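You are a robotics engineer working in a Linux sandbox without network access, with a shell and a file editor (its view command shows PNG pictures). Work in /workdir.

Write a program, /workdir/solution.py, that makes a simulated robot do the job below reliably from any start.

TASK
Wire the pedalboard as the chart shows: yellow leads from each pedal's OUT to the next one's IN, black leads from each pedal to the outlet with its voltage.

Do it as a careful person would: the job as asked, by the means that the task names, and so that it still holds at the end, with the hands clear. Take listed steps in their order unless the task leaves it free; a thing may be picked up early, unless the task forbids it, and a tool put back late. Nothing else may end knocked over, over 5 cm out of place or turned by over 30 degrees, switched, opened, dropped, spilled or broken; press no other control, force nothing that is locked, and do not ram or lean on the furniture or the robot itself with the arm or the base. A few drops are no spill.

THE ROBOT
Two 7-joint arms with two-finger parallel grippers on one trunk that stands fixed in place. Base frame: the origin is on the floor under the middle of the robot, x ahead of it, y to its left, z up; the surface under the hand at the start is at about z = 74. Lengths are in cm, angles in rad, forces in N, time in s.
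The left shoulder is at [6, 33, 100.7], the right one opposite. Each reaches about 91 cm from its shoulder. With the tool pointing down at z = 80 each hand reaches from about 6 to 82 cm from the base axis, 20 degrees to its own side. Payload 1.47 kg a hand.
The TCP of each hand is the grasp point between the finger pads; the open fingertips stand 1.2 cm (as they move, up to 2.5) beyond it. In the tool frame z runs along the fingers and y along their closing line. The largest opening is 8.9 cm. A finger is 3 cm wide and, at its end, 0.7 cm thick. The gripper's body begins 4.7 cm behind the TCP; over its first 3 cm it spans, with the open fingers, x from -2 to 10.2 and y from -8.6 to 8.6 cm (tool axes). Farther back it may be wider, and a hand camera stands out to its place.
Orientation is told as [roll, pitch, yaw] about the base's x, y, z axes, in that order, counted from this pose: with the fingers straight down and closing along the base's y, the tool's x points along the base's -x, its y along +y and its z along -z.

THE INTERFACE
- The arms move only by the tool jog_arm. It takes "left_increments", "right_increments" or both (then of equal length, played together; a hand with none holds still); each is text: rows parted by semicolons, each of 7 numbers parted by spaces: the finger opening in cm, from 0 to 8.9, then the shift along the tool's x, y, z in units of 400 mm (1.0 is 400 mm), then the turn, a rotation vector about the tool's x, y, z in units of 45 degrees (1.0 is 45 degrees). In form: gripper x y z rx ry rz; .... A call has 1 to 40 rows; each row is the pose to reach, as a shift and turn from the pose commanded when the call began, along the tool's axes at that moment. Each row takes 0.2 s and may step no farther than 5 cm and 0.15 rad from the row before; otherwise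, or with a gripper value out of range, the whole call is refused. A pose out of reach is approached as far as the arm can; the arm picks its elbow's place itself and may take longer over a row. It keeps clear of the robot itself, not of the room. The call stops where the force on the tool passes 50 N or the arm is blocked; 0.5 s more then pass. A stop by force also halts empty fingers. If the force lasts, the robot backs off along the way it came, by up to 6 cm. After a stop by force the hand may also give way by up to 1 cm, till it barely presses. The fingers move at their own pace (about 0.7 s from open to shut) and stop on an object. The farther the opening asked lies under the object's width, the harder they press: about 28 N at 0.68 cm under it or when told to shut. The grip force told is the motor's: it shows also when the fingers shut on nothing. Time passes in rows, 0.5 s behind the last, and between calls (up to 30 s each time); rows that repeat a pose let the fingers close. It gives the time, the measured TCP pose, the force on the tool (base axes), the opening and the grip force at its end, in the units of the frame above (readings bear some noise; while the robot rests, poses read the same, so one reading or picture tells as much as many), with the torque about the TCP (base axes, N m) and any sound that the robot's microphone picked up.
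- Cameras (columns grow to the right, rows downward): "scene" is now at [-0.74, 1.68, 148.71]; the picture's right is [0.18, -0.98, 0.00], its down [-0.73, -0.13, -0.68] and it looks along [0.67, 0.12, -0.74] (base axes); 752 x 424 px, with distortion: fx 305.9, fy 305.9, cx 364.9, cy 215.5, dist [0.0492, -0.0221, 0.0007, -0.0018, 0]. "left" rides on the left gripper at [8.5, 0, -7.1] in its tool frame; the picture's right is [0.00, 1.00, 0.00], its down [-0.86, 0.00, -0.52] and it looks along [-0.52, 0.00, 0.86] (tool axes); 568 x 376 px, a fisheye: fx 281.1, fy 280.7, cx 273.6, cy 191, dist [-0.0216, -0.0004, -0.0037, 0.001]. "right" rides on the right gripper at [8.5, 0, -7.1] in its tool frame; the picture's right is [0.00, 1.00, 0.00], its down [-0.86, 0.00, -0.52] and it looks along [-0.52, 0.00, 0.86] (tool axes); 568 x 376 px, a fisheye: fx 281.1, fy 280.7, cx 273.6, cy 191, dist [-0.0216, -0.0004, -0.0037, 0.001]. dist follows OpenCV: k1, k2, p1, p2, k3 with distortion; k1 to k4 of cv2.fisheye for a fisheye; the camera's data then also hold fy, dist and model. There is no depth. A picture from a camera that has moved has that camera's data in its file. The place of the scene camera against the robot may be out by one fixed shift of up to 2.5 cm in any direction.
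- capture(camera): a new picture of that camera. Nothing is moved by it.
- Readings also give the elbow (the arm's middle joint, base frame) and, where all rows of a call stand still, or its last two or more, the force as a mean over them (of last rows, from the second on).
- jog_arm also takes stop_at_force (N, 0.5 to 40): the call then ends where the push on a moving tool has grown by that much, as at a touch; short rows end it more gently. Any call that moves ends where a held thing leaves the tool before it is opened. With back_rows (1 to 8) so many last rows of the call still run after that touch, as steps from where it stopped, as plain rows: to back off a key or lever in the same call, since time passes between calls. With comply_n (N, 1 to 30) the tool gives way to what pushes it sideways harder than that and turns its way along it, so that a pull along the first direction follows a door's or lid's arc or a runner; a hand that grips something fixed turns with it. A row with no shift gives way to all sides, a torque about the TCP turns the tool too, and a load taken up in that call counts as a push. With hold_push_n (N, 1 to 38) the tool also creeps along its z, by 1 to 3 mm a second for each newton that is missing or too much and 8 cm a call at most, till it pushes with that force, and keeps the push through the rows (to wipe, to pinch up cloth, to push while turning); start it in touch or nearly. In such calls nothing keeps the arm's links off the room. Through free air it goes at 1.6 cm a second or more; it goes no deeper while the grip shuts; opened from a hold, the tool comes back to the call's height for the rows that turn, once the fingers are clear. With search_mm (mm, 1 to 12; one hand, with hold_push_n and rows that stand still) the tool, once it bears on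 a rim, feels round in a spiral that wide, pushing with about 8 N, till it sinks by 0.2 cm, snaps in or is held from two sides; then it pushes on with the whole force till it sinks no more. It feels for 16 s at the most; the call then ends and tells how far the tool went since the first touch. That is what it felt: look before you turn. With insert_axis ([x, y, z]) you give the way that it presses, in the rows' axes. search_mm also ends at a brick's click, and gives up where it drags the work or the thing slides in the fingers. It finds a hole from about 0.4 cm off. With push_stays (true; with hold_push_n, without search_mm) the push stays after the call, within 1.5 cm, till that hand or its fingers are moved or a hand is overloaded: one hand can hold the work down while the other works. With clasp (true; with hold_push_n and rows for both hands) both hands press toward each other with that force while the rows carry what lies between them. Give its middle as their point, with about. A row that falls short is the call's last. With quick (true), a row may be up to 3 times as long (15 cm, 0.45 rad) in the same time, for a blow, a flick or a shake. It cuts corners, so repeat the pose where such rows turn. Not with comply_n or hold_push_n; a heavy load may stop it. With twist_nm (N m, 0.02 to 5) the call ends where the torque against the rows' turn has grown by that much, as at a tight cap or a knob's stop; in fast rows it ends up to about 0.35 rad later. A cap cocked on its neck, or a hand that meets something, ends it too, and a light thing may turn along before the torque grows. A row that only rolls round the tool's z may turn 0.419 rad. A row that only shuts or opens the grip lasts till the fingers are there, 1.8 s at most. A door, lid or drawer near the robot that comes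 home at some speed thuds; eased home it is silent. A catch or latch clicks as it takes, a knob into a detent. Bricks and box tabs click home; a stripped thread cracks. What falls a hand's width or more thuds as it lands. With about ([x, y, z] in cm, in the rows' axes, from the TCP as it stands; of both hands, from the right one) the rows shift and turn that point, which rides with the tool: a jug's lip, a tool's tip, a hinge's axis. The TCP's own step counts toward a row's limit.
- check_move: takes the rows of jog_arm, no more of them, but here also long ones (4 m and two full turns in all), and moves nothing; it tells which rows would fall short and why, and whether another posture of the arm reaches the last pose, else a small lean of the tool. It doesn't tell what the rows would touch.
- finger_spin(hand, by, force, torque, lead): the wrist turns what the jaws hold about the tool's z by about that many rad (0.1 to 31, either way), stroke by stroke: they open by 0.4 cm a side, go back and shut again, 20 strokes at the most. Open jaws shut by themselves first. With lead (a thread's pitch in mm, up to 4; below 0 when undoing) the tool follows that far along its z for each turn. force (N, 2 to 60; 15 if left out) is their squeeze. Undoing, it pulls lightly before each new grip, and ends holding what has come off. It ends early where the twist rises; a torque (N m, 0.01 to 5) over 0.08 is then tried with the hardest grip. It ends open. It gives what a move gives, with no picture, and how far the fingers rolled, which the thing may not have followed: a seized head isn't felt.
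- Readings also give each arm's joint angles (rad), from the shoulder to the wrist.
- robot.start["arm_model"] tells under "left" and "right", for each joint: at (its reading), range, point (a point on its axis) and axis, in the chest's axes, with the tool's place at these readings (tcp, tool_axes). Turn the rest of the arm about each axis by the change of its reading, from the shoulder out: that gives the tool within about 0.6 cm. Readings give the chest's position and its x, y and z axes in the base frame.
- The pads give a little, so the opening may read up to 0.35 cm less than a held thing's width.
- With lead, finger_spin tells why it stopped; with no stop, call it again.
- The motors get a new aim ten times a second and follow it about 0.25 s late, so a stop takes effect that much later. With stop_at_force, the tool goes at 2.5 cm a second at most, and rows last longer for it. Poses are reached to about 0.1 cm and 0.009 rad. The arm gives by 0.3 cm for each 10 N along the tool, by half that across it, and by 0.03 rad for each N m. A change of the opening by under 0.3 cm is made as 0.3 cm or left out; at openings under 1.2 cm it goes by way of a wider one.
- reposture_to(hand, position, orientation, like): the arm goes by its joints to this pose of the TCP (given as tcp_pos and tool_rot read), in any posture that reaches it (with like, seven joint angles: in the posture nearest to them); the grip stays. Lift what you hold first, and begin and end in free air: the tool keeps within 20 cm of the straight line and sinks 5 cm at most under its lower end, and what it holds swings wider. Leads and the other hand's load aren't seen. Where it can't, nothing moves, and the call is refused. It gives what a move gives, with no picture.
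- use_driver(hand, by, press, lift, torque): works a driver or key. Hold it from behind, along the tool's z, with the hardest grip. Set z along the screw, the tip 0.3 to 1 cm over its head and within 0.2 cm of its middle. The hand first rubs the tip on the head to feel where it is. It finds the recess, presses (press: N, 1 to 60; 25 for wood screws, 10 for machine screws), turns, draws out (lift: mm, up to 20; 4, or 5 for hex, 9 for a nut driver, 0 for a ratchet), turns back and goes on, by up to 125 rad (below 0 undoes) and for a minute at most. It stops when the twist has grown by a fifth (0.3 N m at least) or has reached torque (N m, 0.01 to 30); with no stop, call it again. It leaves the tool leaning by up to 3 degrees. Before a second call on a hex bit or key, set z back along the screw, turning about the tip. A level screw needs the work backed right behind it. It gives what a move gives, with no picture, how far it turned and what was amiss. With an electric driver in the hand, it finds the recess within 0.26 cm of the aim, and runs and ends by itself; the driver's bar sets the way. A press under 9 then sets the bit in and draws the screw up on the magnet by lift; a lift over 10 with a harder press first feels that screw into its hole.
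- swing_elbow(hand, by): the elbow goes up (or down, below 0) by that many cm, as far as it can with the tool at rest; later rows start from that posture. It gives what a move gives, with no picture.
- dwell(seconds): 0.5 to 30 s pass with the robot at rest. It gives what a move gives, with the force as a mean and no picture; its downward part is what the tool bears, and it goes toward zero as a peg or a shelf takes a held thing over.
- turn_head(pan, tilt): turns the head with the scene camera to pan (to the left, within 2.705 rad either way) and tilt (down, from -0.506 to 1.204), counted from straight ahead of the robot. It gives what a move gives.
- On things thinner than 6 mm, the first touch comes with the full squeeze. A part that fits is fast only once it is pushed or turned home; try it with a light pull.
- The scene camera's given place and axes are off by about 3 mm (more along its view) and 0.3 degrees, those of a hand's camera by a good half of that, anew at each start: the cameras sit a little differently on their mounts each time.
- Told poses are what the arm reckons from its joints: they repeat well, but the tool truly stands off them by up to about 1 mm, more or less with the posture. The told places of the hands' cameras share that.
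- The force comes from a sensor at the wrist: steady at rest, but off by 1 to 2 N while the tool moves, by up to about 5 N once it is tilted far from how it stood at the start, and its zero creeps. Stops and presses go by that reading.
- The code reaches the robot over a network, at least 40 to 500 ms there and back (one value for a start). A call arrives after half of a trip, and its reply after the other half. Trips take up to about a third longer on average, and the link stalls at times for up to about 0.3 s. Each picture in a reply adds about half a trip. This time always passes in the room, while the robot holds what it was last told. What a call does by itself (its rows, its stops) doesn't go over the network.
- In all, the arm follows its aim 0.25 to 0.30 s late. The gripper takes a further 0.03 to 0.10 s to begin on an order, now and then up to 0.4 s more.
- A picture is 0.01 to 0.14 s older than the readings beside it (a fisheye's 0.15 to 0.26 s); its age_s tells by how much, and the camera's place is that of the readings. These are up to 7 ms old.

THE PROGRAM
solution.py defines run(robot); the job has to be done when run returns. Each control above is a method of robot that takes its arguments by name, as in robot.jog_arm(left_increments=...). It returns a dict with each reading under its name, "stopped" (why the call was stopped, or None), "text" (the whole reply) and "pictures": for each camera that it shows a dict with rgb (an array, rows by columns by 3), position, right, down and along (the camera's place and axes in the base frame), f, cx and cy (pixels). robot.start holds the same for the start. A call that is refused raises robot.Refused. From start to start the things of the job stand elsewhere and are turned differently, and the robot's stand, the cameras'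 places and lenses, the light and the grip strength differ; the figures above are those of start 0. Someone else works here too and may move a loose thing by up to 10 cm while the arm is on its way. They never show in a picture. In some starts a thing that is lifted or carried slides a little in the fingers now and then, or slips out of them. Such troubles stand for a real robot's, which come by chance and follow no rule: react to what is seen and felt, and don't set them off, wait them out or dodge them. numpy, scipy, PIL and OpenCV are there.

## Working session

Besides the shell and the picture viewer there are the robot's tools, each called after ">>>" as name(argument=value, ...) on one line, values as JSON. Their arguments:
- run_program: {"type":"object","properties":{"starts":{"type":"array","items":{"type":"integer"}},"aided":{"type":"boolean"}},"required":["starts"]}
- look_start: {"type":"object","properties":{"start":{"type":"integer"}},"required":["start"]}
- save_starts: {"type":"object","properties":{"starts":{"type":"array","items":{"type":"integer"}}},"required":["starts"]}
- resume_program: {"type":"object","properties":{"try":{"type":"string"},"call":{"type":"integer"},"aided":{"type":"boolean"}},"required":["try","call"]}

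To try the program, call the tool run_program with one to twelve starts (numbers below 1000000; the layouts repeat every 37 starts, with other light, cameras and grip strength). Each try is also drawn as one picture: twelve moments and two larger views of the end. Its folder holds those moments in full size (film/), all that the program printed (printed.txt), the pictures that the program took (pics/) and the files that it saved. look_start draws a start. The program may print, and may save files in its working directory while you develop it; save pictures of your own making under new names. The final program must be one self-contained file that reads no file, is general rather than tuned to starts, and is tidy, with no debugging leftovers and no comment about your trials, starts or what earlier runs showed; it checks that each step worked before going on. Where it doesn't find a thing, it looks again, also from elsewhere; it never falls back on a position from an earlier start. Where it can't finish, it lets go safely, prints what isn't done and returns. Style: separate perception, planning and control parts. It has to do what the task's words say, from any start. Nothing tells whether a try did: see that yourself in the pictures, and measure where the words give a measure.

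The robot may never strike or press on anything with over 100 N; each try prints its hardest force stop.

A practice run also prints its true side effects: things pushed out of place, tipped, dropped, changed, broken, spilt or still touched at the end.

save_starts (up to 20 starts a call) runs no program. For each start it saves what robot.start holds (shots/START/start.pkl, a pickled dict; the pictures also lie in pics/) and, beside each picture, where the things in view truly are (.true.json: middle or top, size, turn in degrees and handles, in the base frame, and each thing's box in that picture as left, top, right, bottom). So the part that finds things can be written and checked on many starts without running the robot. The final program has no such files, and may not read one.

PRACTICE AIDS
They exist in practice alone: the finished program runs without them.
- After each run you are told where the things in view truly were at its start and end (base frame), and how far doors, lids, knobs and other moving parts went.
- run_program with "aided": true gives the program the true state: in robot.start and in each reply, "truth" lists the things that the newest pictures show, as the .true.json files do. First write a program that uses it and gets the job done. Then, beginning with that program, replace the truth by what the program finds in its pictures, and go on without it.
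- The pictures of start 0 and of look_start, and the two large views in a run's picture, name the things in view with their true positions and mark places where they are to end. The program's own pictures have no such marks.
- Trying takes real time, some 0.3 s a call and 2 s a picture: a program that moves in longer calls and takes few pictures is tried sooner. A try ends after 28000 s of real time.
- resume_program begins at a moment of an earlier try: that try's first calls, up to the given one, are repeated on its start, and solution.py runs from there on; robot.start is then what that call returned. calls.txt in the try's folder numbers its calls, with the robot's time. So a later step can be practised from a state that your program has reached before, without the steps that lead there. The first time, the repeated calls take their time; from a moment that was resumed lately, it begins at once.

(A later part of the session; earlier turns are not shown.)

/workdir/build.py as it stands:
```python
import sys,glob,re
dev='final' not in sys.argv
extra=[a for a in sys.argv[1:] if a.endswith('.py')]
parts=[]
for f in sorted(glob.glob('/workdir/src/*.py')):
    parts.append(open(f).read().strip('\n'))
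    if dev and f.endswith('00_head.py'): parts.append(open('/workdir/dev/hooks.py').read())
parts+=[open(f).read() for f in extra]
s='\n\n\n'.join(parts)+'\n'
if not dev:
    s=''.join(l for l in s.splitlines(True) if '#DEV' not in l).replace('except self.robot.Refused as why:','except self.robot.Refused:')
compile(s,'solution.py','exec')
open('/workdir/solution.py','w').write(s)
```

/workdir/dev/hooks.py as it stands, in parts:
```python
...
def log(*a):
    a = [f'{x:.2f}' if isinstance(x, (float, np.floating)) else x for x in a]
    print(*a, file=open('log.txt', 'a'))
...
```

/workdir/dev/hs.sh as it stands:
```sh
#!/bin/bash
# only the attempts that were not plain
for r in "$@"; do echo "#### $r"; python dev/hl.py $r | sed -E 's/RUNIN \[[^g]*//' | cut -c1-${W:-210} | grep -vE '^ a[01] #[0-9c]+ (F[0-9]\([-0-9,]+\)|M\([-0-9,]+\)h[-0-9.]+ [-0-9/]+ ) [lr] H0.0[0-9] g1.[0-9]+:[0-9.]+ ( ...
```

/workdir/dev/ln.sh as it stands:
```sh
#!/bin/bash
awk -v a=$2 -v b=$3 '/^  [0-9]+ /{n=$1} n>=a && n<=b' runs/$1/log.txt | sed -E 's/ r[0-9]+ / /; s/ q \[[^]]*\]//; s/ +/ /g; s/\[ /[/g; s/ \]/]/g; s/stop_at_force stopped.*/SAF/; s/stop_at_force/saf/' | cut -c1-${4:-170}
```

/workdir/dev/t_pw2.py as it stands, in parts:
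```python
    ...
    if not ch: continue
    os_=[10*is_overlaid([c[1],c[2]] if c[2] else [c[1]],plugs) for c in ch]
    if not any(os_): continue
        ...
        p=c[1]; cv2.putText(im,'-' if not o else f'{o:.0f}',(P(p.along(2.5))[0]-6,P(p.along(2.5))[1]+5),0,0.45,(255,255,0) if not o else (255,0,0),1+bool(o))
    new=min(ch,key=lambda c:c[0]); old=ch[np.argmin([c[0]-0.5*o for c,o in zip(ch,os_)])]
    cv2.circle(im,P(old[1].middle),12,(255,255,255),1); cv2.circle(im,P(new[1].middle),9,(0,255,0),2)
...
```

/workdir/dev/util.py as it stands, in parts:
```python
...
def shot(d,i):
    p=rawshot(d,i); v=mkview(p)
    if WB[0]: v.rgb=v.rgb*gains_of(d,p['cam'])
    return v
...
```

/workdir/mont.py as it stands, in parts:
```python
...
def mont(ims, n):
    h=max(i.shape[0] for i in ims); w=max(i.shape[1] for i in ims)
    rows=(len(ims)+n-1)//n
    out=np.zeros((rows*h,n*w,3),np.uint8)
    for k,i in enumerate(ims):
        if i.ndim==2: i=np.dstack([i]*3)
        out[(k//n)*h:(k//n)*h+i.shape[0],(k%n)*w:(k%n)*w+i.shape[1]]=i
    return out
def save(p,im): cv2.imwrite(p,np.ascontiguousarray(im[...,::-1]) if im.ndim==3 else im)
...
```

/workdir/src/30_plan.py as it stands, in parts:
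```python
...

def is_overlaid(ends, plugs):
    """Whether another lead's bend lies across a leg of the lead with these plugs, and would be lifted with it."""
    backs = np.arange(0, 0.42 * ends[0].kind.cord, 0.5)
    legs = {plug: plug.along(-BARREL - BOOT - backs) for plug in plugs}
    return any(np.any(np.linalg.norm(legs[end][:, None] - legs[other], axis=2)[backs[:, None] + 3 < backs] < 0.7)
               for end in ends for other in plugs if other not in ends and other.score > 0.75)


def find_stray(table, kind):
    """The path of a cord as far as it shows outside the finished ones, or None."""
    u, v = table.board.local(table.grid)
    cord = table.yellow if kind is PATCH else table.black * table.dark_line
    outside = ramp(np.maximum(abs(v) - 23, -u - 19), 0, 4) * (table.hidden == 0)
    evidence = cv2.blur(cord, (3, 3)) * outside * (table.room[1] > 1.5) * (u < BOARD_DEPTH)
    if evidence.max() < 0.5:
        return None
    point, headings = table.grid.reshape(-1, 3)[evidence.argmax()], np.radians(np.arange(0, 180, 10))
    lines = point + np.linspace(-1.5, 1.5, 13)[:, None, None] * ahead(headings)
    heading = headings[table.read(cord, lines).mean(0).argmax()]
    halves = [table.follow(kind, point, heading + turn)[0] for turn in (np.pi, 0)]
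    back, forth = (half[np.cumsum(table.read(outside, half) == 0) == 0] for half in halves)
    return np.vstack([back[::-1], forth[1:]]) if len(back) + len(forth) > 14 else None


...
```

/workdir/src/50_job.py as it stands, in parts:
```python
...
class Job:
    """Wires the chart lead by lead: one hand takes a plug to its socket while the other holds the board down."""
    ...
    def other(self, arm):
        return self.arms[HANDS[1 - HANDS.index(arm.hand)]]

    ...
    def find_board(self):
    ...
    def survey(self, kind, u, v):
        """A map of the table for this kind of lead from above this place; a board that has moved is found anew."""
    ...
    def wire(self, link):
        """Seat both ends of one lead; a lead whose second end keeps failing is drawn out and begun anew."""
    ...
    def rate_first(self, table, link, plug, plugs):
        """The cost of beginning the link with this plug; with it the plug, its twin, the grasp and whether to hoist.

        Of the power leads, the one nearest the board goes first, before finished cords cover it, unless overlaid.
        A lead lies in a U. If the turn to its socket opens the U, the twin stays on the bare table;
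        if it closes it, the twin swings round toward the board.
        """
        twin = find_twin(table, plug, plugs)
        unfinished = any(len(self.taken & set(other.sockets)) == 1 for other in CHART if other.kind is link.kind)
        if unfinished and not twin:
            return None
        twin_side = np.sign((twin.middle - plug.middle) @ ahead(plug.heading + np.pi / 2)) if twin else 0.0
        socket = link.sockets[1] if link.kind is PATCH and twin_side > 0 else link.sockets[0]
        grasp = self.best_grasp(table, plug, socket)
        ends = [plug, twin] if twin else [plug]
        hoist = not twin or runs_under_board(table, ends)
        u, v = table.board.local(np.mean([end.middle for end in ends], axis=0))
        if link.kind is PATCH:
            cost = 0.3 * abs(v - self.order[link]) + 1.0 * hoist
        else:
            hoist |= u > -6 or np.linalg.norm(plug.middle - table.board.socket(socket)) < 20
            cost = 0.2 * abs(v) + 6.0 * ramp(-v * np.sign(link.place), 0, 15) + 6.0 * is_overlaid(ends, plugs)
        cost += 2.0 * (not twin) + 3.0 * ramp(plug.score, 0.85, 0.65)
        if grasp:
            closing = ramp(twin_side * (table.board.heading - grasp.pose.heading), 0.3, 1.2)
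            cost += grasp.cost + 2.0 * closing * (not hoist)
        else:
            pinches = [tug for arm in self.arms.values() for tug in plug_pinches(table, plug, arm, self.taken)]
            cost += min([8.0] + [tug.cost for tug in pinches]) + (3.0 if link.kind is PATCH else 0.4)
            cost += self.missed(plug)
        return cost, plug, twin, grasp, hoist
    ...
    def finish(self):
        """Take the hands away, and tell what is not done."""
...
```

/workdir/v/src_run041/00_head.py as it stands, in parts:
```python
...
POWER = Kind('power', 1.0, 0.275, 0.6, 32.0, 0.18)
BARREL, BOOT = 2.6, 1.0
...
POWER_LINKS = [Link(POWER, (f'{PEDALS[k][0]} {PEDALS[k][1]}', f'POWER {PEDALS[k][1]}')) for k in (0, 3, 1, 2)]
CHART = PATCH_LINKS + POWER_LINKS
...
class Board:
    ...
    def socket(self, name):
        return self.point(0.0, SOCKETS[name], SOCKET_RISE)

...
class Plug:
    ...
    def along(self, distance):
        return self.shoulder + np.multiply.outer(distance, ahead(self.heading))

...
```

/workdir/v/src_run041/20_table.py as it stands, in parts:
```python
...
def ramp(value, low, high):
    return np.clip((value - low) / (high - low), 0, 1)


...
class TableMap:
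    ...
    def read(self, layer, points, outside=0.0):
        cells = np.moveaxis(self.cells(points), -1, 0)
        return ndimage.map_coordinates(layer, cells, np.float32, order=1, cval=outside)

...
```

View /workdir/v/a.png

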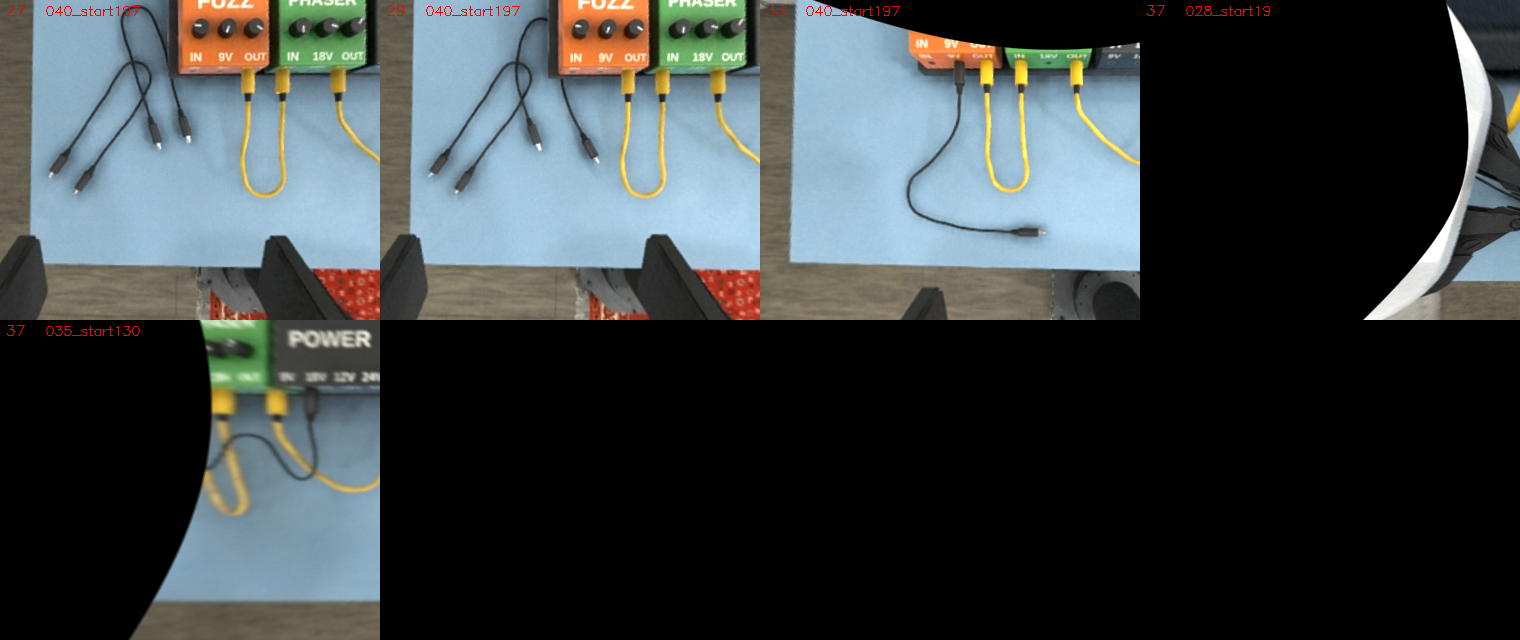

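```bash
cd /workdir && python - <<'E'
import re
p='src/30_plan.py'; s=open(p).read()
a=s.index('def is_overlaid'); b=s.index('def find_stray')
s=s[:a]+'''def crossings(plug, others):
    """For each place where this plug's cord crosses that of another: how much farther from its plug it lies."""
    backs = np.arange(0, 0.42 * plug.kind.cord, 0.5)
    leg, *legs = (end.along(-BARREL - BOOT - backs) for end in [plug, *others])
    meet = np.any([np.linalg.norm(leg[:, None] - other, axis=2) < 0.7 for other in legs], axis=0)
    return np.subtract.outer(backs, backs)[meet].ravel()


'''+s[b:]
open(p,'w').write(s)
p='src/50_job.py'; s=open(p).read()
old=s[s.index("            hoist |= u > -6 or np.linalg"):s.index("        cost += 2.0 * (not twin)")]
new='''            others = [other for other in plugs if other not in ends and other.score > 0.75]
            crossed = np.concatenate([crossings(end, others) for end in ends])
            hoist |= u > -6 or np.linalg.norm(plug.middle - table.board.socket(socket)) < 20 or crossed.size > 0
            cost = 0.2 * abs(v) + 6.0 * ramp(-v * np.sign(link.place), 0, 15)
            cost += 6.0 * np.any(crossed < -3) + 1.5 * (crossings(plug, others).size > 0)
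'''
s=s.replace(old,new)
s=s.replace('''        Of the power leads, the one nearest the board goes first, before finished cords cover it, unless overlaid.
''','''        Of the power leads, the one nearest the board goes first, before finished cords cover it. Of two that are
        hooked into each other, the one whose bend is caught goes first, hoisted by its free leg.
''')
open(p,'w').write(s)
p='dev/t_pw2.py'; s=open(p).read()
s=s.replace("os_=[10*is_overlaid([c[1],c[2]] if c[2] else [c[1]],plugs) for c in ch]","os_=[crossings(c[1],[o for o in plugs if o not in c[1:3] and o.score>0.75]).size for c in ch]")
s=s.replace("old=ch[np.argmin([c[0]-0.5*o for c,o in zip(ch,os_)])]","old=new")
open(p,'w').write(s)
E
python build.py && cat dev/t_pw.py | head -30 && python -m dev.t_pw2 l && python -m dev.t_pw2 r && python - <<'E'
from PIL import Image
a,b=Image.open('/workdir/v/a.png'),Image.open('/workdir/v/b.png')
im=Image.new('RGB',(max(a.width,b.width),a.height+b.height)); im.paste(a,(0,0)); im.paste(b,(0,a.height)); im.save('/workdir/v/c.png')
E
```

```text
from dev.t_m import *
import os
# first survey for FUZZ 9V (left) and REVERB 24V (right) in the newest whole run of each layout
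def first_shots(d):
    out={}; want=None
    for l in open(f'runs/{d}/log.txt'):
        m=re.match(r"LINK \('(FUZZ 9V|REVERB 24V)'.* attempt 0",l)
        if m and m[1] not in out: want=m[1]
        m=re.match(r'\s*\[shot (\d+)',l)
        if m and want: out[want]=int(m[1]); want=None
    return out
def cases():
    best={}
    for d in sorted(os.listdir('runs')):
        if d[:3]<'019' or not os.path.exists(f'runs/{d}/log.txt'): continue
        if not open(f'runs/{d}/log.txt').read(50).lstrip().startswith('1 '): continue
        try: s=first_shots(d)
        except Exception: continue
        for k,i in s.items():
            if os.path.exists(f'runs/{d}/shot{i:03d}.pkl'): best[int(d.split('start')[1])%37,k]=(d,i)
    return best
if __name__=='__main__':
    best=cases()
    for k,name,(v0,v1) in (('FUZZ 9V','a',(16,48)),('REVERB 24V','b',(-48,-16))):
        ims=[]
        for lay in range(37):
            if (lay,k) in best:
                d,i=best[lay,k]; im=flat(d,i,u0=-22,u1=14,v0=v0,v1=v1,sc=6.2); cv2.putText(im,f'L{lay} {d[:3]}',(60,215),0,0.5,(255,0,0),1); ims.append(im)
        save(f'v/{name}.png',mont(ims,8)); print(len(ims))
FUZZ 9V 1 [7.5, 9.5, 4.5, 4.8, 24.8] hoist True
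FUZZ 9V 10 [9.1, 13.0, 14.9, 7.6] hoist True
FUZZ 9V 12 [13.0, 8.4, 13.3, 9.9] hoist True
FUZZ 9V 17 [8.7, 7.3, 11.0, 20.7] hoist True
FUZZ 9V 28 [8.2, 8.7, 8.8, 8.7] hoist True
FUZZ 9V 30 [7.2, 8.7, 7.0, 16.4] hoist True
FUZZ 9V 32 [7.4, 8.9, 8.4, 16.0] hoist True
REVERB 24V 4 [12.3, 9.2, 7.7, 15.0] hoist True
REVERB 24V 12 [8.0, 14.6, 6.1, 13.1] hoist True
REVERB 24V 19 [7.3, 11.3, 14.2, 8.8] hoist True
REVERB 24V 36 [8.5, 8.9, 7.4, 10.8] hoist True
```

View /workdir/v/c.png

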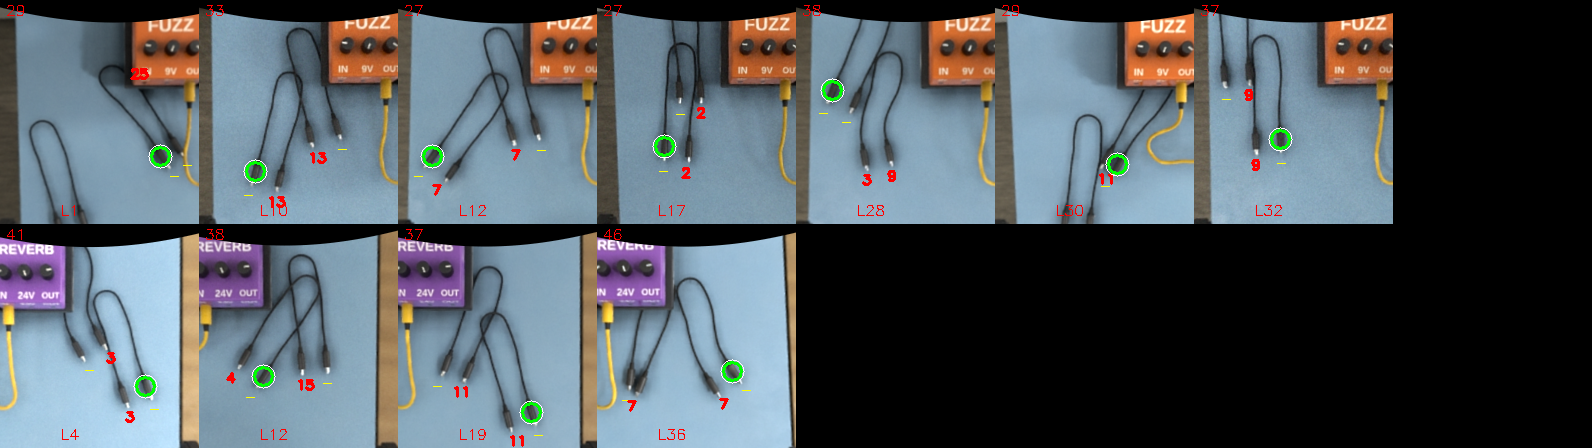

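```bash
cd /workdir && cat > dev/e60.py <<'E'
def run(robot):
    job = Job(robot)
    job.find_board()
    job.order.update({link: 30 * np.sign(link.place) for link in POWER_LINKS})
    job.TRIES = 3
    for link in (CHART[3], CHART[4]):
        job.wire(link)
        log('AFTER'); job.survey(POWER, -13, 30 * np.sign(link.place))
    job.finish()
E
python build.py dev/e60.py
```

```text
(no output)
```

>>> run_program(starts=[12,19,10,17])

```text
start 12: the program ran to its end; ended at 388 s after 168 calls; force stops 0; side effects: none; picture: runs/042_start12/film.png
truly, at the start (base frame, cm): patch lead middle [35.2, 32.3, 74.3]; patch plug middle [36.5, 41.8, 74.7], turned -39.0 degrees; patch plug middle [40.3, 40.5, 74.7], turned -56.0 degrees; patch lead middle [43.3, 12.4, 74.3]; patch plug middle [46.8, 21.3, 74.7], turned -52.0 degrees; patch plug middle [50.1, 19.1, 74.7], turned -69.0 degrees; patch lead middle [46.5, -9.9, 74.5]; patch plug middle [45.7, -3.1, 74.7], turned -150.0 degrees; patch plug middle [49.3, -1.4, 74.7], turned -145.0 degrees; power lead middle [52.6, 47.7, 74.3]; power plug middle [43.2, 51.6, 74.6], turned -123.0 degrees; power plug middle [45.4, 54.9, 74.6], turned -124.0 degrees; power lead middle [59.6, 43.3, 74.3]; power plug middle [50.6, 38.4, 74.6], turned 59.0 degrees; power plug middle [49.6, 42.3, 74.6], turned -160.0 degrees; power lead middle [57.5, -18.3, 74.4]
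truly, at the end (base frame, cm): patch lead middle [35.3, 32.3, 74.3]; patch plug middle [36.5, 41.8, 74.7], turned -73.0 degrees; patch plug middle [40.0, 40.5, 74.7], turned -33.0 degrees; patch lead middle [44.8, 13.1, 74.3]; patch plug middle [47.5, 22.5, 74.7], turned -41.0 degrees; patch plug middle [51.1, 20.2, 74.7], turned -39.0 degrees; patch lead middle [46.4, -9.8, 74.5]; patch plug middle [45.7, -2.9, 74.7], turned -153.0 degrees; patch plug middle [49.3, -1.4, 74.7], turned -150.0 degrees; power lead middle [49.6, 25.3, 76.2]; power plug middle [56.1, 17.2, 78.7], turned -88.0 degrees; power plug middle [55.7, 34.9, 78.7], turned 93.0 degrees; power lead middle [49.0, 48.3, 74.3]; power plug middle [50.0, 37.3, 74.6], turned 167.0 degrees; power plug middle [41.6, 40.8, 74.6], turned -10.0 degrees; power lead middle [48.1, -0.8, 76.4]
Not done: the patch lead from FUZZ OUT to PHASER IN.
Not done: the patch lead from PHASER OUT to DELAY IN.
Not done: the patch lead from DELAY OUT to REVERB IN.
Not done: the power lead from PHASER 18V to POWER 18V.
Not done: the power lead from DELAY 12V to POWER 12V.

start 19: the program ran to its end; ended at 431 s after 168 calls; force stops 0; side effects: none; picture: runs/042_start19/film.png
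truly, at the start (base frame, cm): patch lead middle [39.2, 25.3, 74.3]; patch plug middle [39.5, 34.8, 74.7], turned -33.0 degrees; patch plug middle [43.4, 33.8, 74.7], turned -51.0 degrees; patch lead middle [51.9, -14.0, 74.3]; patch plug middle [50.9, -4.4, 74.7], turned -29.0 degrees; patch plug middle [54.9, -4.9, 74.7], turned -36.0 degrees; patch lead middle [44.0, -22.8, 74.3]; patch plug middle [44.0, -13.2, 74.7], turned -36.0 degrees; patch plug middle [47.9, -14.1, 74.7], turned -42.0 degrees; power lead middle [72.0, 43.2, 74.3]; power plug middle [62.6, 39.6, 74.6], turned 82.0 degrees; power plug middle [61.9, 43.6, 74.6], turned -16.0 degrees; power lead middle [63.2, 33.2, 74.2]; power plug middle [55.2, 27.1, 74.6], turned 116.0 degrees; power plug middle [53.4, 30.7, 74.6], turned -23.0 degrees; power lead middle [59.5, -26.2, 74.3]
truly, at the end (base frame, cm): patch lead middle [39.1, 25.3, 74.3]; patch plug middle [39.5, 34.8, 74.7], turned -34.0 degrees; patch plug middle [43.3, 33.9, 74.7], turned -34.0 degrees; patch lead middle [51.9, -14.0, 74.3]; patch plug middle [50.9, -4.4, 74.7], turned -29.0 degrees; patch plug middle [54.9, -4.9, 74.7], turned -64.0 degrees; patch lead middle [43.8, -22.7, 74.3]; patch plug middle [44.0, -13.2, 74.7], turned -132.0 degrees; patch plug middle [47.9, -14.1, 74.7], turned -124.0 degrees; power lead middle [72.0, 43.2, 74.3]; power plug middle [62.6, 39.6, 74.6], turned 82.0 degrees; power plug middle [61.9, 43.6, 74.6], turned -16.0 degrees; power lead middle [49.3, 16.7, 76.4]; power plug middle [57.8, 25.4, 78.7], turned -131.0 degrees; power plug middle [57.9, 7.7, 78.7], turned 94.0 degrees; power lead middle [56.0, -29.3, 74.3]
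Not done: the patch lead from FUZZ OUT to PHASER IN.
Not done: the patch lead from PHASER OUT to DELAY IN.
Not done: the patch lead from DELAY OUT to REVERB IN.
Not done: the power lead from PHASER 18V to POWER 18V.
Not done: the power lead from DELAY 12V to POWER 12V.

start 10: the program ran to its end; ended at 420 s after 157 calls; force stops 0; side effects: none; picture: runs/042_start10/film.png
truly, at the start (base frame, cm): patch lead middle [45.4, 14.9, 74.3]; patch plug middle [47.5, 24.2, 74.7], turned -44.0 degrees; patch plug middle [51.1, 22.5, 74.7], turned -62.0 degrees; patch lead middle [58.8, 3.2, 74.3]; patch plug middle [57.5, 12.7, 74.7], turned -27.0 degrees; patch plug middle [61.5, 12.4, 74.7], turned -34.0 degrees; patch lead middle [55.2, -14.2, 74.4]; patch plug middle [55.8, -6.3, 74.7], turned -66.0 degrees; patch plug middle [59.8, -5.9, 74.7], turned -7.0 degrees; power lead middle [64.6, 42.3, 74.3]; power plug middle [54.5, 42.8, 74.6], turned -70.0 degrees; power plug middle [55.5, 46.7, 74.6], turned -87.0 degrees; power lead middle [71.8, 38.2, 74.4]; power plug middle [62.7, 33.6, 74.6], turned -72.0 degrees; power plug middle [61.6, 38.0, 74.6], turned -87.0 degrees; power lead middle [68.0, -16.1, 74.2]
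truly, at the end (base frame, cm): patch lead middle [45.4, 14.9, 74.3]; patch plug middle [47.5, 24.2, 74.7], turned -44.0 degrees; patch plug middle [51.1, 22.5, 74.7], turned -62.0 degrees; patch lead middle [58.8, 3.2, 74.3]; patch plug middle [57.5, 12.7, 74.7], turned -8.0 degrees; patch plug middle [61.5, 12.4, 74.7], turned -42.0 degrees; patch lead middle [55.2, -14.2, 74.4]; patch plug middle [55.8, -6.3, 74.7], turned -122.0 degrees; patch plug middle [59.8, -5.9, 74.7], turned -10.0 degrees; power lead middle [60.1, 21.4, 76.3]; power plug middle [67.8, 12.6, 78.7], turned -91.0 degrees; power plug middle [67.8, 30.4, 78.7], turned 95.0 degrees; power lead middle [71.8, 38.6, 74.3]; power plug middle [62.7, 33.7, 74.6], turned 85.0 degrees; power plug middle [61.9, 37.7, 74.6], turned 85.0 degrees; power lead middle [59.5, -5.8, 76.7]
Not done: the patch lead from FUZZ OUT to PHASER IN.
Not done: the patch lead from PHASER OUT to DELAY IN.
Not done: the patch lead from DELAY OUT to REVERB IN.
Not done: the power lead from PHASER 18V to POWER 18V.
Not done: the power lead from DELAY 12V to POWER 12V.

start 17: the program ran to its end; ended at 308 s after 140 calls; force stops 0; side effects: none; picture: runs/042_start17/film.png
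truly, at the start (base frame, cm): patch lead middle [47.6, 12.6, 74.3]; patch plug middle [46.1, 22.1, 74.7], turned -22.0 degrees; patch plug middle [50.1, 21.9, 74.7], turned -39.0 degrees; patch lead middle [39.1, -3.3, 74.3]; patch plug middle [35.7, 5.7, 74.7], turned -11.0 degrees; patch plug middle [39.7, 6.2, 74.7], turned -28.0 degrees; patch lead middle [38.4, -27.2, 74.3]; patch plug middle [35.5, -18.1, 74.7], turned -14.0 degrees; patch plug middle [39.5, -17.7, 74.7], turned -31.0 degrees; power lead middle [69.2, 31.9, 74.4]; power plug middle [59.2, 29.8, 74.6], turned -87.0 degrees; power plug middle [59.3, 33.2, 74.6], turned -89.0 degrees; power lead middle [59.8, 33.1, 74.2]; power plug middle [49.7, 32.0, 74.6], turned 71.0 degrees; power plug middle [50.2, 35.9, 74.6], turned -73.0 degrees; power lead middle [56.7, -28.8, 74.2]
truly, at the end (base frame, cm): patch lead middle [48.2, 12.4, 74.3]; patch plug middle [45.3, 21.6, 74.7], turned -55.0 degrees; patch plug middle [50.1, 21.9, 74.7], turned -19.0 degrees; patch lead middle [44.5, -4.5, 74.3]; patch plug middle [38.0, 3.1, 74.7], turned 17.0 degrees; patch plug middle [44.8, 5.4, 74.7], turned -117.0 degrees; patch lead middle [38.4, -27.2, 74.3]; patch plug middle [35.5, -18.1, 74.7], turned -14.0 degrees; patch plug middle [39.5, -17.7, 74.7], turned -31.0 degrees; power lead middle [51.6, 36.8, 74.3]; power plug middle [53.3, 26.5, 74.6], turned 165.0 degrees; power plug middle [45.8, 27.8, 74.6], turned -11.0 degrees; power lead middle [45.4, 15.7, 75.4]; power plug middle [57.9, 20.9, 78.7], turned 92.0 degrees; power plug middle [44.7, 1.1, 74.6], turned -169.0 degrees; power lead middle [48.0, -14.4, 77.3]
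Not done: the patch lead from FUZZ OUT to PHASER IN.
Not done: the patch lead from PHASER OUT to DELAY IN.
Not done: the patch lead from DELAY OUT to REVERB IN.
Not done: the power lead from FUZZ 9V to POWER 9V.
Not done: the power lead from PHASER 18V to POWER 18V.
Not done: the power lead from DELAY 12V to POWER 12V.
```

```bash
cd /workdir; W=200 dev/hs.sh $(ls runs | grep ^042_); for d in $(ls runs | grep ^042_); do echo $d; grep -A4 "^LINK.*attempt [012] empty \['\|^AFTER" runs/$d/log.txt | grep "^LINK\|shot\|AFTER" | cut -c1-70 | tr '\n' ' '; echo; done
```

```text
#### 042_start10
 #0c3
== FUZZ 9V, POWER 9V
 a1 #6c46 M(-18,-2)h-2.1 4/21  l H0.00 g1.20:2.25 g1.20:2.28 SNAP AFTER
== REVERB 24V, POWER 24V
 a0 #11c81 F4(-11,-25) r H0.00 g1.20:1.98 hoist HAUL LANDING [-19. 3.] g1.20:1.96 SNAP
 a1 #15c123 M(-20,2)h1.9 3/22  l H0.00 g1.20:2.01 g1.20:2.00 SNAP AFTER
#### 042_start12
 #0c3
== FUZZ 9V, POWER 9V
 a1 #6c48 M(-19,0)h-2.6 6/17  l H0.15 g1.20:2.40 g1.20:2.39 SNAP AFTER
== REVERB 24V, POWER 24V
 a0 #11c84 F4(-7,-24) nograsp TUG(-7,-24>-12,-30)
 a2 #17c136 M(-19,-7)h1.1 3/12  l H0.00 g1.20:2.04 g1.20:2.04 SNAP AFTER
#### 042_start17
 #0c3
== FUZZ 9V, POWER 9V
 a1 #6c47 M(-19,3)h-1.5 6/18  l H0.21 
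 a2 #8c54 M(-19,3)h-1.5 6/19  l TUG(-19,11>-15,10) AFTER
== REVERB 24V, POWER 24V
 a1 #15c107 M(-21,0)h1.5 2/23  r H0.00 g1.18:2.38 g1.18:2.28 SNAP AFTER
#### 042_start19
 #0c3
== FUZZ 9V, POWER 9V
 a0 #2c9 F4(-4,24) nograsp TUG(-4,24>-11,24)
 a2 #8c58 M(-18,13)h-1.2 4/21  l H0.00 g1.20:2.10 g1.20:2.03 SNAP AFTER
== REVERB 24V, POWER 24V
 a1 #17c132 M(-19,-2)h1.4 4/6  l H0.00 g1.20:2.03 g1.20:2.03 SNAP AFTER
042_start10
LINK ('FUZZ 9V', 'POWER 9V') attempt 0 empty ['FUZZ 9V', 'POWER 9V']   [shot 2 call 9] LINK ('FUZZ 9V', 'POWER 9V') attempt 1 empty ['POWER 9V']   [shot 6 call 46] AFTER   [shot 10 call 78] LINK ('REVERB 24V', 'POWER 24V') attempt 0 empty ['REVERB 24V', 'POWER   [shot 11 call 81] LINK ('REVERB 24V', 'POWER 24V') attempt 1 empty ['POWER 24V']   [shot 15 call 123] AFTER   [shot 19 call 156] 
042_start12
LINK ('FUZZ 9V', 'POWER 9V') attempt 0 empty ['FUZZ 9V', 'POWER 9V']   [shot 2 call 9] LINK ('FUZZ 9V', 'POWER 9V') attempt 1 empty ['POWER 9V']   [shot 6 call 48] AFTER   [shot 10 call 81] LINK ('REVERB 24V', 'POWER 24V') attempt 0 empty ['REVERB 24V', 'POWER   [shot 11 call 84] LINK ('REVERB 24V', 'POWER 24V') attempt 1 empty ['REVERB 24V', 'POWER   [shot 13 call 96] LINK ('REVERB 24V', 'POWER 24V') attempt 2 empty ['POWER 24V']   [shot 17 call 136] AFTER   [shot 21 call 167] 
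042_start17
LINK ('FUZZ 9V', 'POWER 9V') attempt 0 empty ['FUZZ 9V', 'POWER 9V']   [shot 2 call 9] LINK ('FUZZ 9V', 'POWER 9V') attempt 1 empty ['POWER 9V']   [shot 6 call 47] LINK ('FUZZ 9V', 'POWER 9V') attempt 2 empty ['POWER 9V']   [shot 8 call 54] AFTER   [shot 10 call 66] LINK ('REVERB 24V', 'POWER 24V') attempt 0 empty ['REVERB 24V', 'POWER   [shot 11 call 69] LINK ('REVERB 24V', 'POWER 24V') attempt 1 empty ['POWER 24V']   [shot 15 call 107] AFTER   [shot 19 call 139] 
042_start19
LINK ('FUZZ 9V', 'POWER 9V') attempt 0 empty ['FUZZ 9V', 'POWER 9V']   [shot 2 call 9] LINK ('FUZZ 9V', 'POWER 9V') attempt 1 empty ['FUZZ 9V', 'POWER 9V']   [shot 4 call 21] LINK ('FUZZ 9V', 'POWER 9V') attempt 2 empty ['POWER 9V']   [shot 8 call 58] AFTER   [shot 12 call 90] LINK ('REVERB 24V', 'POWER 24V') attempt 0 empty ['REVERB 24V', 'POWER   [shot 13 call 93] LINK ('REVERB 24V', 'POWER 24V') attempt 1 empty ['POWER 24V']   [shot 17 call 132] AFTER   [shot 21 call 167] 
```

```bash
cd /workdir && python -m dev.t_f -30,8,-10,50 042s12:2 6 10 042s10:10 042s17:2 6 10; cp v/a.png v/b.png; python -m dev.t_f -30,8,-50,10 042s19:13 17 21 042s12:21; python - <<'E'
from PIL import Image
a,b=Image.open('/workdir/v/b.png'),Image.open('/workdir/v/a.png')
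im=Image.new('RGB',(max(a.width,b.width),a.height+b.height)); im.paste(a,(0,0)); im.paste(b,(0,a.height)); im.save('/workdir/v/c.png')
E
```

```text
(no output)
```

View /workdir/v/c.png

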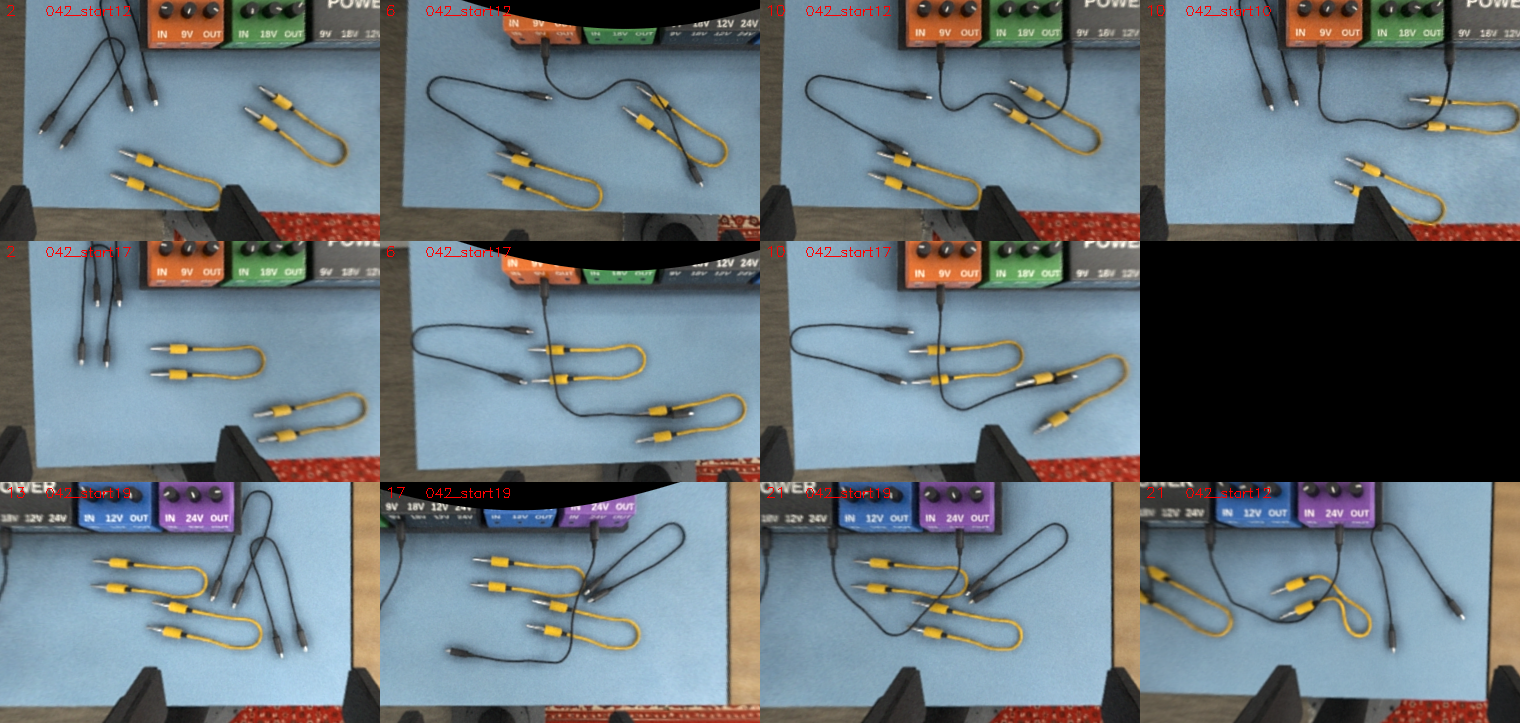

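```bash
cd /workdir && dev/ln.sh 041_start241 478 512 190 | cut -c1-190; python -m dev.t_s 041_start241 66 67 68 69
```

```text
 478 r travel0 t1095 [46.41 -26.85 99.53] err [0.01 0.01 0.03] h0.00/0.00 tilt0.328 F [-0.2 0.4 -0.4] gap 8.84 
 [shot 64 call 479]
FIRST 2 [-9.75 -16.82] 2.98 twin [-8.18 -17.1] cost 11.41 ('right', 'DELAY 12V', np.float64(0.4831932773109244), np.True_) [11.4, 13.0]
TUG ('right', array([-11.43, -16.54]), array([-11., -23.]), np.float64(2.979086840025033), np.float64(2.979086840025033), np.float64(8.362267736360774), 0.0, 'PLUG')
 480 r travel0 t1103 [47.97 -13.37 93.02] err [0.04 0.03 0.02] h2.98/2.98 tilt-0.000 F [-0.2 0.1 0.] gap 8.84 
 481 r jog3 t1104 [47.88 -13.44 83.49] err [-0.05 -0.04 -0.01] h2.98/2.98 tilt0.003 F [0. 0.3 -0.3] gap 2.26 
 [shot 65 call 482]
 SHIFT [-0.65 -0.53 0.]
 483 r jog3 t1107 [47.3 -13.85 78.34] err [0.02 0.07 -0.01] h2.97/2.98 tilt-0.002 F [-0.3 0.4 0.1] gap 2.26 
 484 r jog7 t1109 [47.42 -13.93 77.11] err [0.14 -0.01 0.76] h2.98/2.98 tilt-0.004 F [1.4 0.1 1.9] gap 2.26 SAF
 485 r jog1 t1110 [47.32 -13.97 77.09] err [-0.1 -0.04 -0.02] h2.98/2.98 tilt0.002 F [-0.8 0.8 1.4] gap 1.18 
 486 r jog19 t1114 [48.56 -19.66 78.5] err [0.18 0.19 1.6] h2.98/2.98 tilt-0.004 F [1.5 3.2 0.5] gap 1.18 SAF
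 487 r jog1 t1116 [48.5 -19.77 78.51] err [-0.06 -0.11 0.01] h2.98/2.98 tilt-0.005 F [1.9 2.7 0.5] gap 3.48 
 488 r jog2 t1118 [48.33 -19.83 86.41] err [-0.17 -0.06 -0.09] h2.98/2.98 tilt-0.002 F [-0.3 0.5 -0.2] gap 3.44 
 489 r jog4 t1119 [48.52 -19.81 92.97] err [0.02 -0.04 -0.03] h2.98/2.98 tilt-0.007 F [-0.3 0.2 -0.7] gap 8.88 
LINK ('DELAY 12V', 'POWER 12V') attempt 3 empty ['DELAY 12V', 'POWER 12V']
 490 r travel0 t1124 [46.41 -26.84 99.56] err [0.01 0.02 0.06] h0.01/0.00 tilt0.328 F [-0.1 0.2 -0.6] gap 8.88 
 [shot 66 call 491]
FIRST 1 [-10.76 -18.38] 3.13 twin None cost 14.67 ('right', 'DELAY 12V', np.float64(0.4579831932773109), np.True_) [14.7]
TUG ('right', array([-12.46, -18.37]), array([-16., -23.]), np.float64(-0.00686238265501693), np.float64(-0.00686238265501693), np.float64(13.658133211453938), 0.0, 'PLUG')
 492 r travel0 t1128 [46.89 -15.21 93.06] err [-0.01 0.01 0.06] h-0.00/-0.01 tilt0.000 F [-0.3 0.1 0.] gap 8.88 
 493 r jog3 t1129 [46.94 -15.22 83.42] err [0.04 0. -0.08] h-0.01/-0.01 tilt-0.004 F [-0.4 0.6 -0.2] gap 2.18 
 [shot 67 call 494]
 SHIFT [0.1 -0.39 0.]
 495 r jog3 t1132 [46.99 -15.66 78.34] err [-0.01 -0.05 -0.01] h-0.01/-0.01 tilt0.003 F [-0.3 0.3 0.1] gap 2.18 
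 496 r jog7 t1133 [47.09 -15.57 77.49] err [0.09 0.04 1.14] h-0.00/-0.01 tilt0.005 F [-0.2 0.1 0.2] gap 2.18 SAF
 497 r jog1 t1134 [47.09 -15.55 77.63] err [0. 0.02 0.14] h-0.00/-0.00 tilt0.000 F [-0.6 0. 2.4] gap 0.00 
 498 r jog18 t1137 [46.23 -16.65 78.55] err [2.85 3.22 1.65] h-0.00/-0.01 tilt0.003 F [2.3 0.9 -0.1] gap 0.00 SAF
 499 r jog1 t1138 [46.29 -16.59 78.55] err [0.06 0.06 0.] h-0.00/-0.00 tilt0.009 F [4.8 1.7 0.3] gap 3.51 
 500 r jog2 t1140 [46.48 -16.58 86.09] err [0.19 0.01 -0.41] h-0.01/-0.00 tilt0.016 F [11.5 4.6 -9.1] gap 3.40 
 501 r jog4 t1141 [46.01 -16.62 93.24] err [-0.28 -0.03 0.24] h-0.00/-0.00 tilt-0.009 F [-0.3 0.5 -0.1] gap 8.88 
LINK ('DELAY 12V', 'POWER 12V') attempt 4 empty ['DELAY 12V', 'POWER 12V']
 502 r travel0 t1143 [46.44 -26.88 99.58] err [0.04 -0.02 0.08] h0.00/0.00 tilt0.330 F [0.2 0.5 -0.2] gap 8.88 
 [shot 68 call 503]
MOVED
 504 r travel0 t1146 [36.08 -51.91 103.63] err [0.09 0.07 -0.07] h-0.50/-0.50 tilt0.197 F [0. 0.6 -0.4] gap 8.88 
 505 l travel0 t1149 [51.93 30.07 100.] err [-0.07 0.07 0.] h0.01/0.00 tilt0.550 F [-0.9 -0.1 0.6] gap 8.84 
 [shot 69 call 506]
 507 l travel0 t1152 [36.07 52.01 103.71] err [0.08 -0.01 0.01] h0.50/0.50 tilt0.203 F [-0.6 -0.1 0.5] gap 8.84 
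 508 r travel0 t1156 [51.99 -15.07 99.97] err [-0.01 -0.07 -0.03] h-0.00/0.00 tilt0.552 F [0. 0.4 -0.4] gap 8.88 
 [shot 70 call 509]
BOARD [57.35 3.67 -8.65] -0.36
BOARD [56.93 3.67 -8.63] -0.19
 510 r travel0 t1160 [49.97 -30.84 99.46] err [0.04 0.01 -0.04] h-0.09/-0.09 tilt0.332 F [-0.2 0.5 -0.6] gap 8.88 
 [shot 71 call 511]
 512 r travel0 t1163 [32.78 -20.32 99.47] err [0.01 0.02 -0.03] h-0.08/-0.09 tilt0.332 F [0.1 0. -0.3] gap 8.88 
 [shot 72 call 513]
FIRST 2 [-6.45 -19.85] 1.58 twin None cost 15.57 None [15.6]
TUG None
LINK ('DELAY 12V', 'POWER 12V') attempt 5 empty ['DELAY 12V', 'POWER 12V']
```

View /workdir/v/a.png

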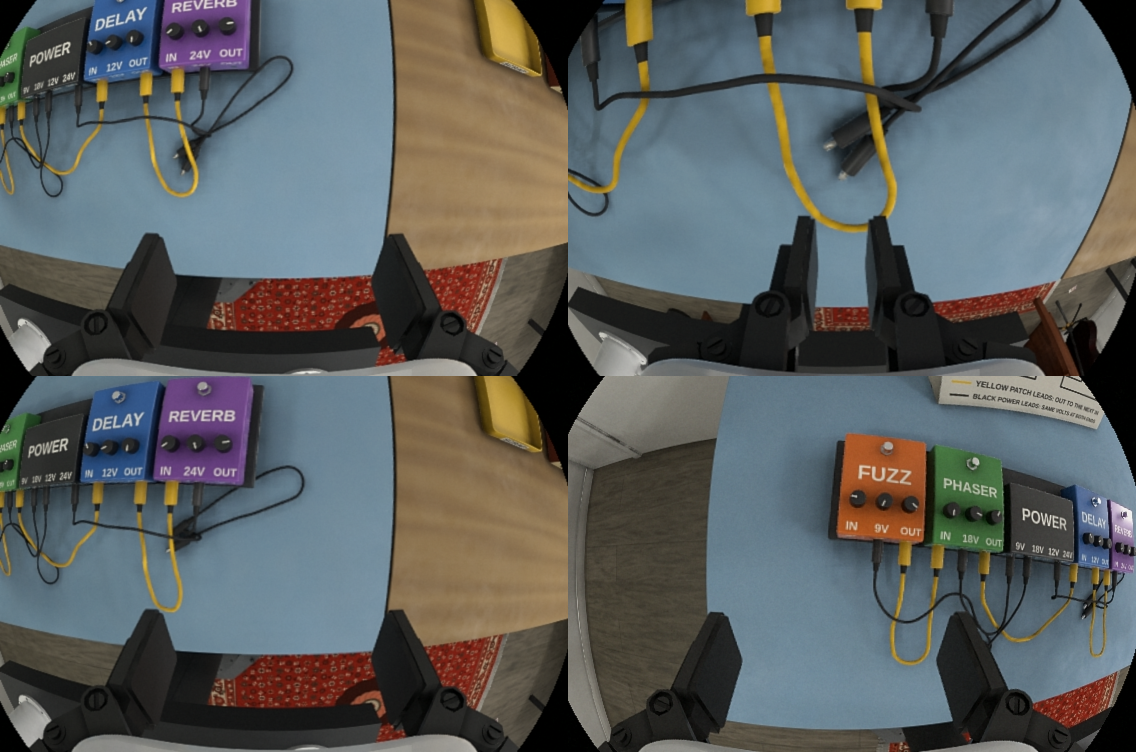

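```bash
cd /workdir && cat src/25_hand.py; grep -n "shot 13[7-9]\|shot 14[01]" runs/041_start234/log.txt; cat > dev/t_h.py <<'E'
from dev.util import *
ims=[]
for spec in sys.argv[1:]:
    if ':' in spec: d,spec=spec.split(':'); d=d.replace('s','_start')
    im=np.clip(shot(d,int(spec)).rgb,0,255)[150:340,214:334]
    im=cv2.resize(np.clip((im/255)**0.6*300,0,255).astype(np.uint8),None,fx=2.5,fy=2.5,interpolation=cv2.INTER_CUBIC); cv2.putText(im,spec,(5,15),0,0.5,(255,0,0),1); ims.append(im)
save('v/a.png',mont(ims,5))
E
python -m dev.t_h 041s234:36 37 113 114 115 137 138 139 140 141
```

```text
@dataclass
class Held:
    """A plug in the fingers: where its shoulder sits in the tool frame, and the tilt that keeps it level."""
    kind: Kind
    shoulder: np.ndarray
    tilt: float

    @property
    def way(self):
        return np.array([np.cos(self.tilt), 0.0, np.sin(self.tilt)])

    def pose_for(self, shoulder, heading):
        """The TCP pose that puts the plug's shoulder there."""
        pose = Pose(shoulder, heading, self.tilt)
        return pose.moved(-pose.axes @ self.shoulder)


def measure_held(view, held):
    """How far ahead of and beside its expected place the held plug shows, or None if it doesn't."""
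    kind, scale = held.kind, 25
    steps = np.arange(-1.6, kind.pin + 1.8, 1 / scale)
    along, across = np.meshgrid(steps, np.arange(-1.6, 1.6, 1 / scale), indexing='ij')
    plane = held.shoulder + along[..., None] * held.way + across[..., None] * [0, 1, 0]
    red, green, blue = cv2.split(cv2.GaussianBlur(view.sample(view.tcp + plane @ view.axes.T), (0, 0), 1.0))
    tint = (blue - red) / (blue + red + 20)
    table_tint, light = (max(np.percentile(layer[along > 0.5], 60), 0.02) for layer in (tint, green))
    untinted = ramp(tint / table_tint, 0.75, 0.35).astype(np.float32)
    silhouettes = untinted, np.maximum(untinted, ramp(green / light, 0.6, 0.4).astype(np.float32))

    sight = (view.position - view.tcp) @ view.axes - held.shoulder
    slant = sight @ held.way / np.linalg.norm(np.cross(sight, held.way))
    pin = np.hypot(np.maximum(along - kind.pin + kind.pin_radius, 0), across) < kind.pin_radius
    shape = pin | (np.hypot(np.maximum(along, 0) / slant, across) < kind.radius)
    depth = ndimage.distance_transform_edt(shape) - ndimage.distance_transform_edt(~shape)
    rim = (abs(depth) < 0.22 * scale) & (along > -0.2)
    inside, outside = rim & shape, rim & ~shape
    kernel = np.float32(inside / inside.sum() - outside / outside.sum())[scale:-scale, scale // 2:-(scale // 2)]
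    match = max((cv2.matchTemplate(silhouette, kernel, cv2.TM_CCORR) for silhouette in silhouettes), key=np.max)
    row, column = ndimage.center_of_mass(np.maximum(match - 0.92 * match.max(), 1e-9))
    beside = (column - scale // 2) / scale

    strip = np.log(blue[:, abs(across[0] - beside) < 0.13].mean(1) + 0.15 * light)
    root = (row - scale) / scale - kind.pin_radius * slant
    edge = ndimage.gaussian_filter1d(strip, 0.08 * scale, order=1) * scale * (abs(steps - root + 0.2) < 0.75)
    if match.max() < 0.21 or edge.max() < 1.3:
        return None
    return np.average(steps, weights=np.maximum(edge - 0.6 * edge.max(), 0)) + kind.pin_radius * slant, beside


def shows_seated(view, board, socket, kind):
    """Whether this view from above shows a barrel's colour before the socket, and not the table's."""
    u, v = np.meshgrid(np.linspace(-2.3, -1.5, 5), SOCKETS[socket] + np.linspace(-0.3, 0.3, 5))
    _, green, blue = np.median(view.sample(board.point(u, v, SOCKET_RISE)).reshape(-1, 3), 0)
    return blue < 0.6 * green if kind is PATCH else 0.6 * green < blue < 1.06 * green
1240:  [shot 137 call 848]
1246:  [shot 138 call 852]
1251:  [shot 139 call 855]
1310:  [shot 140 call 894]
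1312:  [shot 141 call 895]
```

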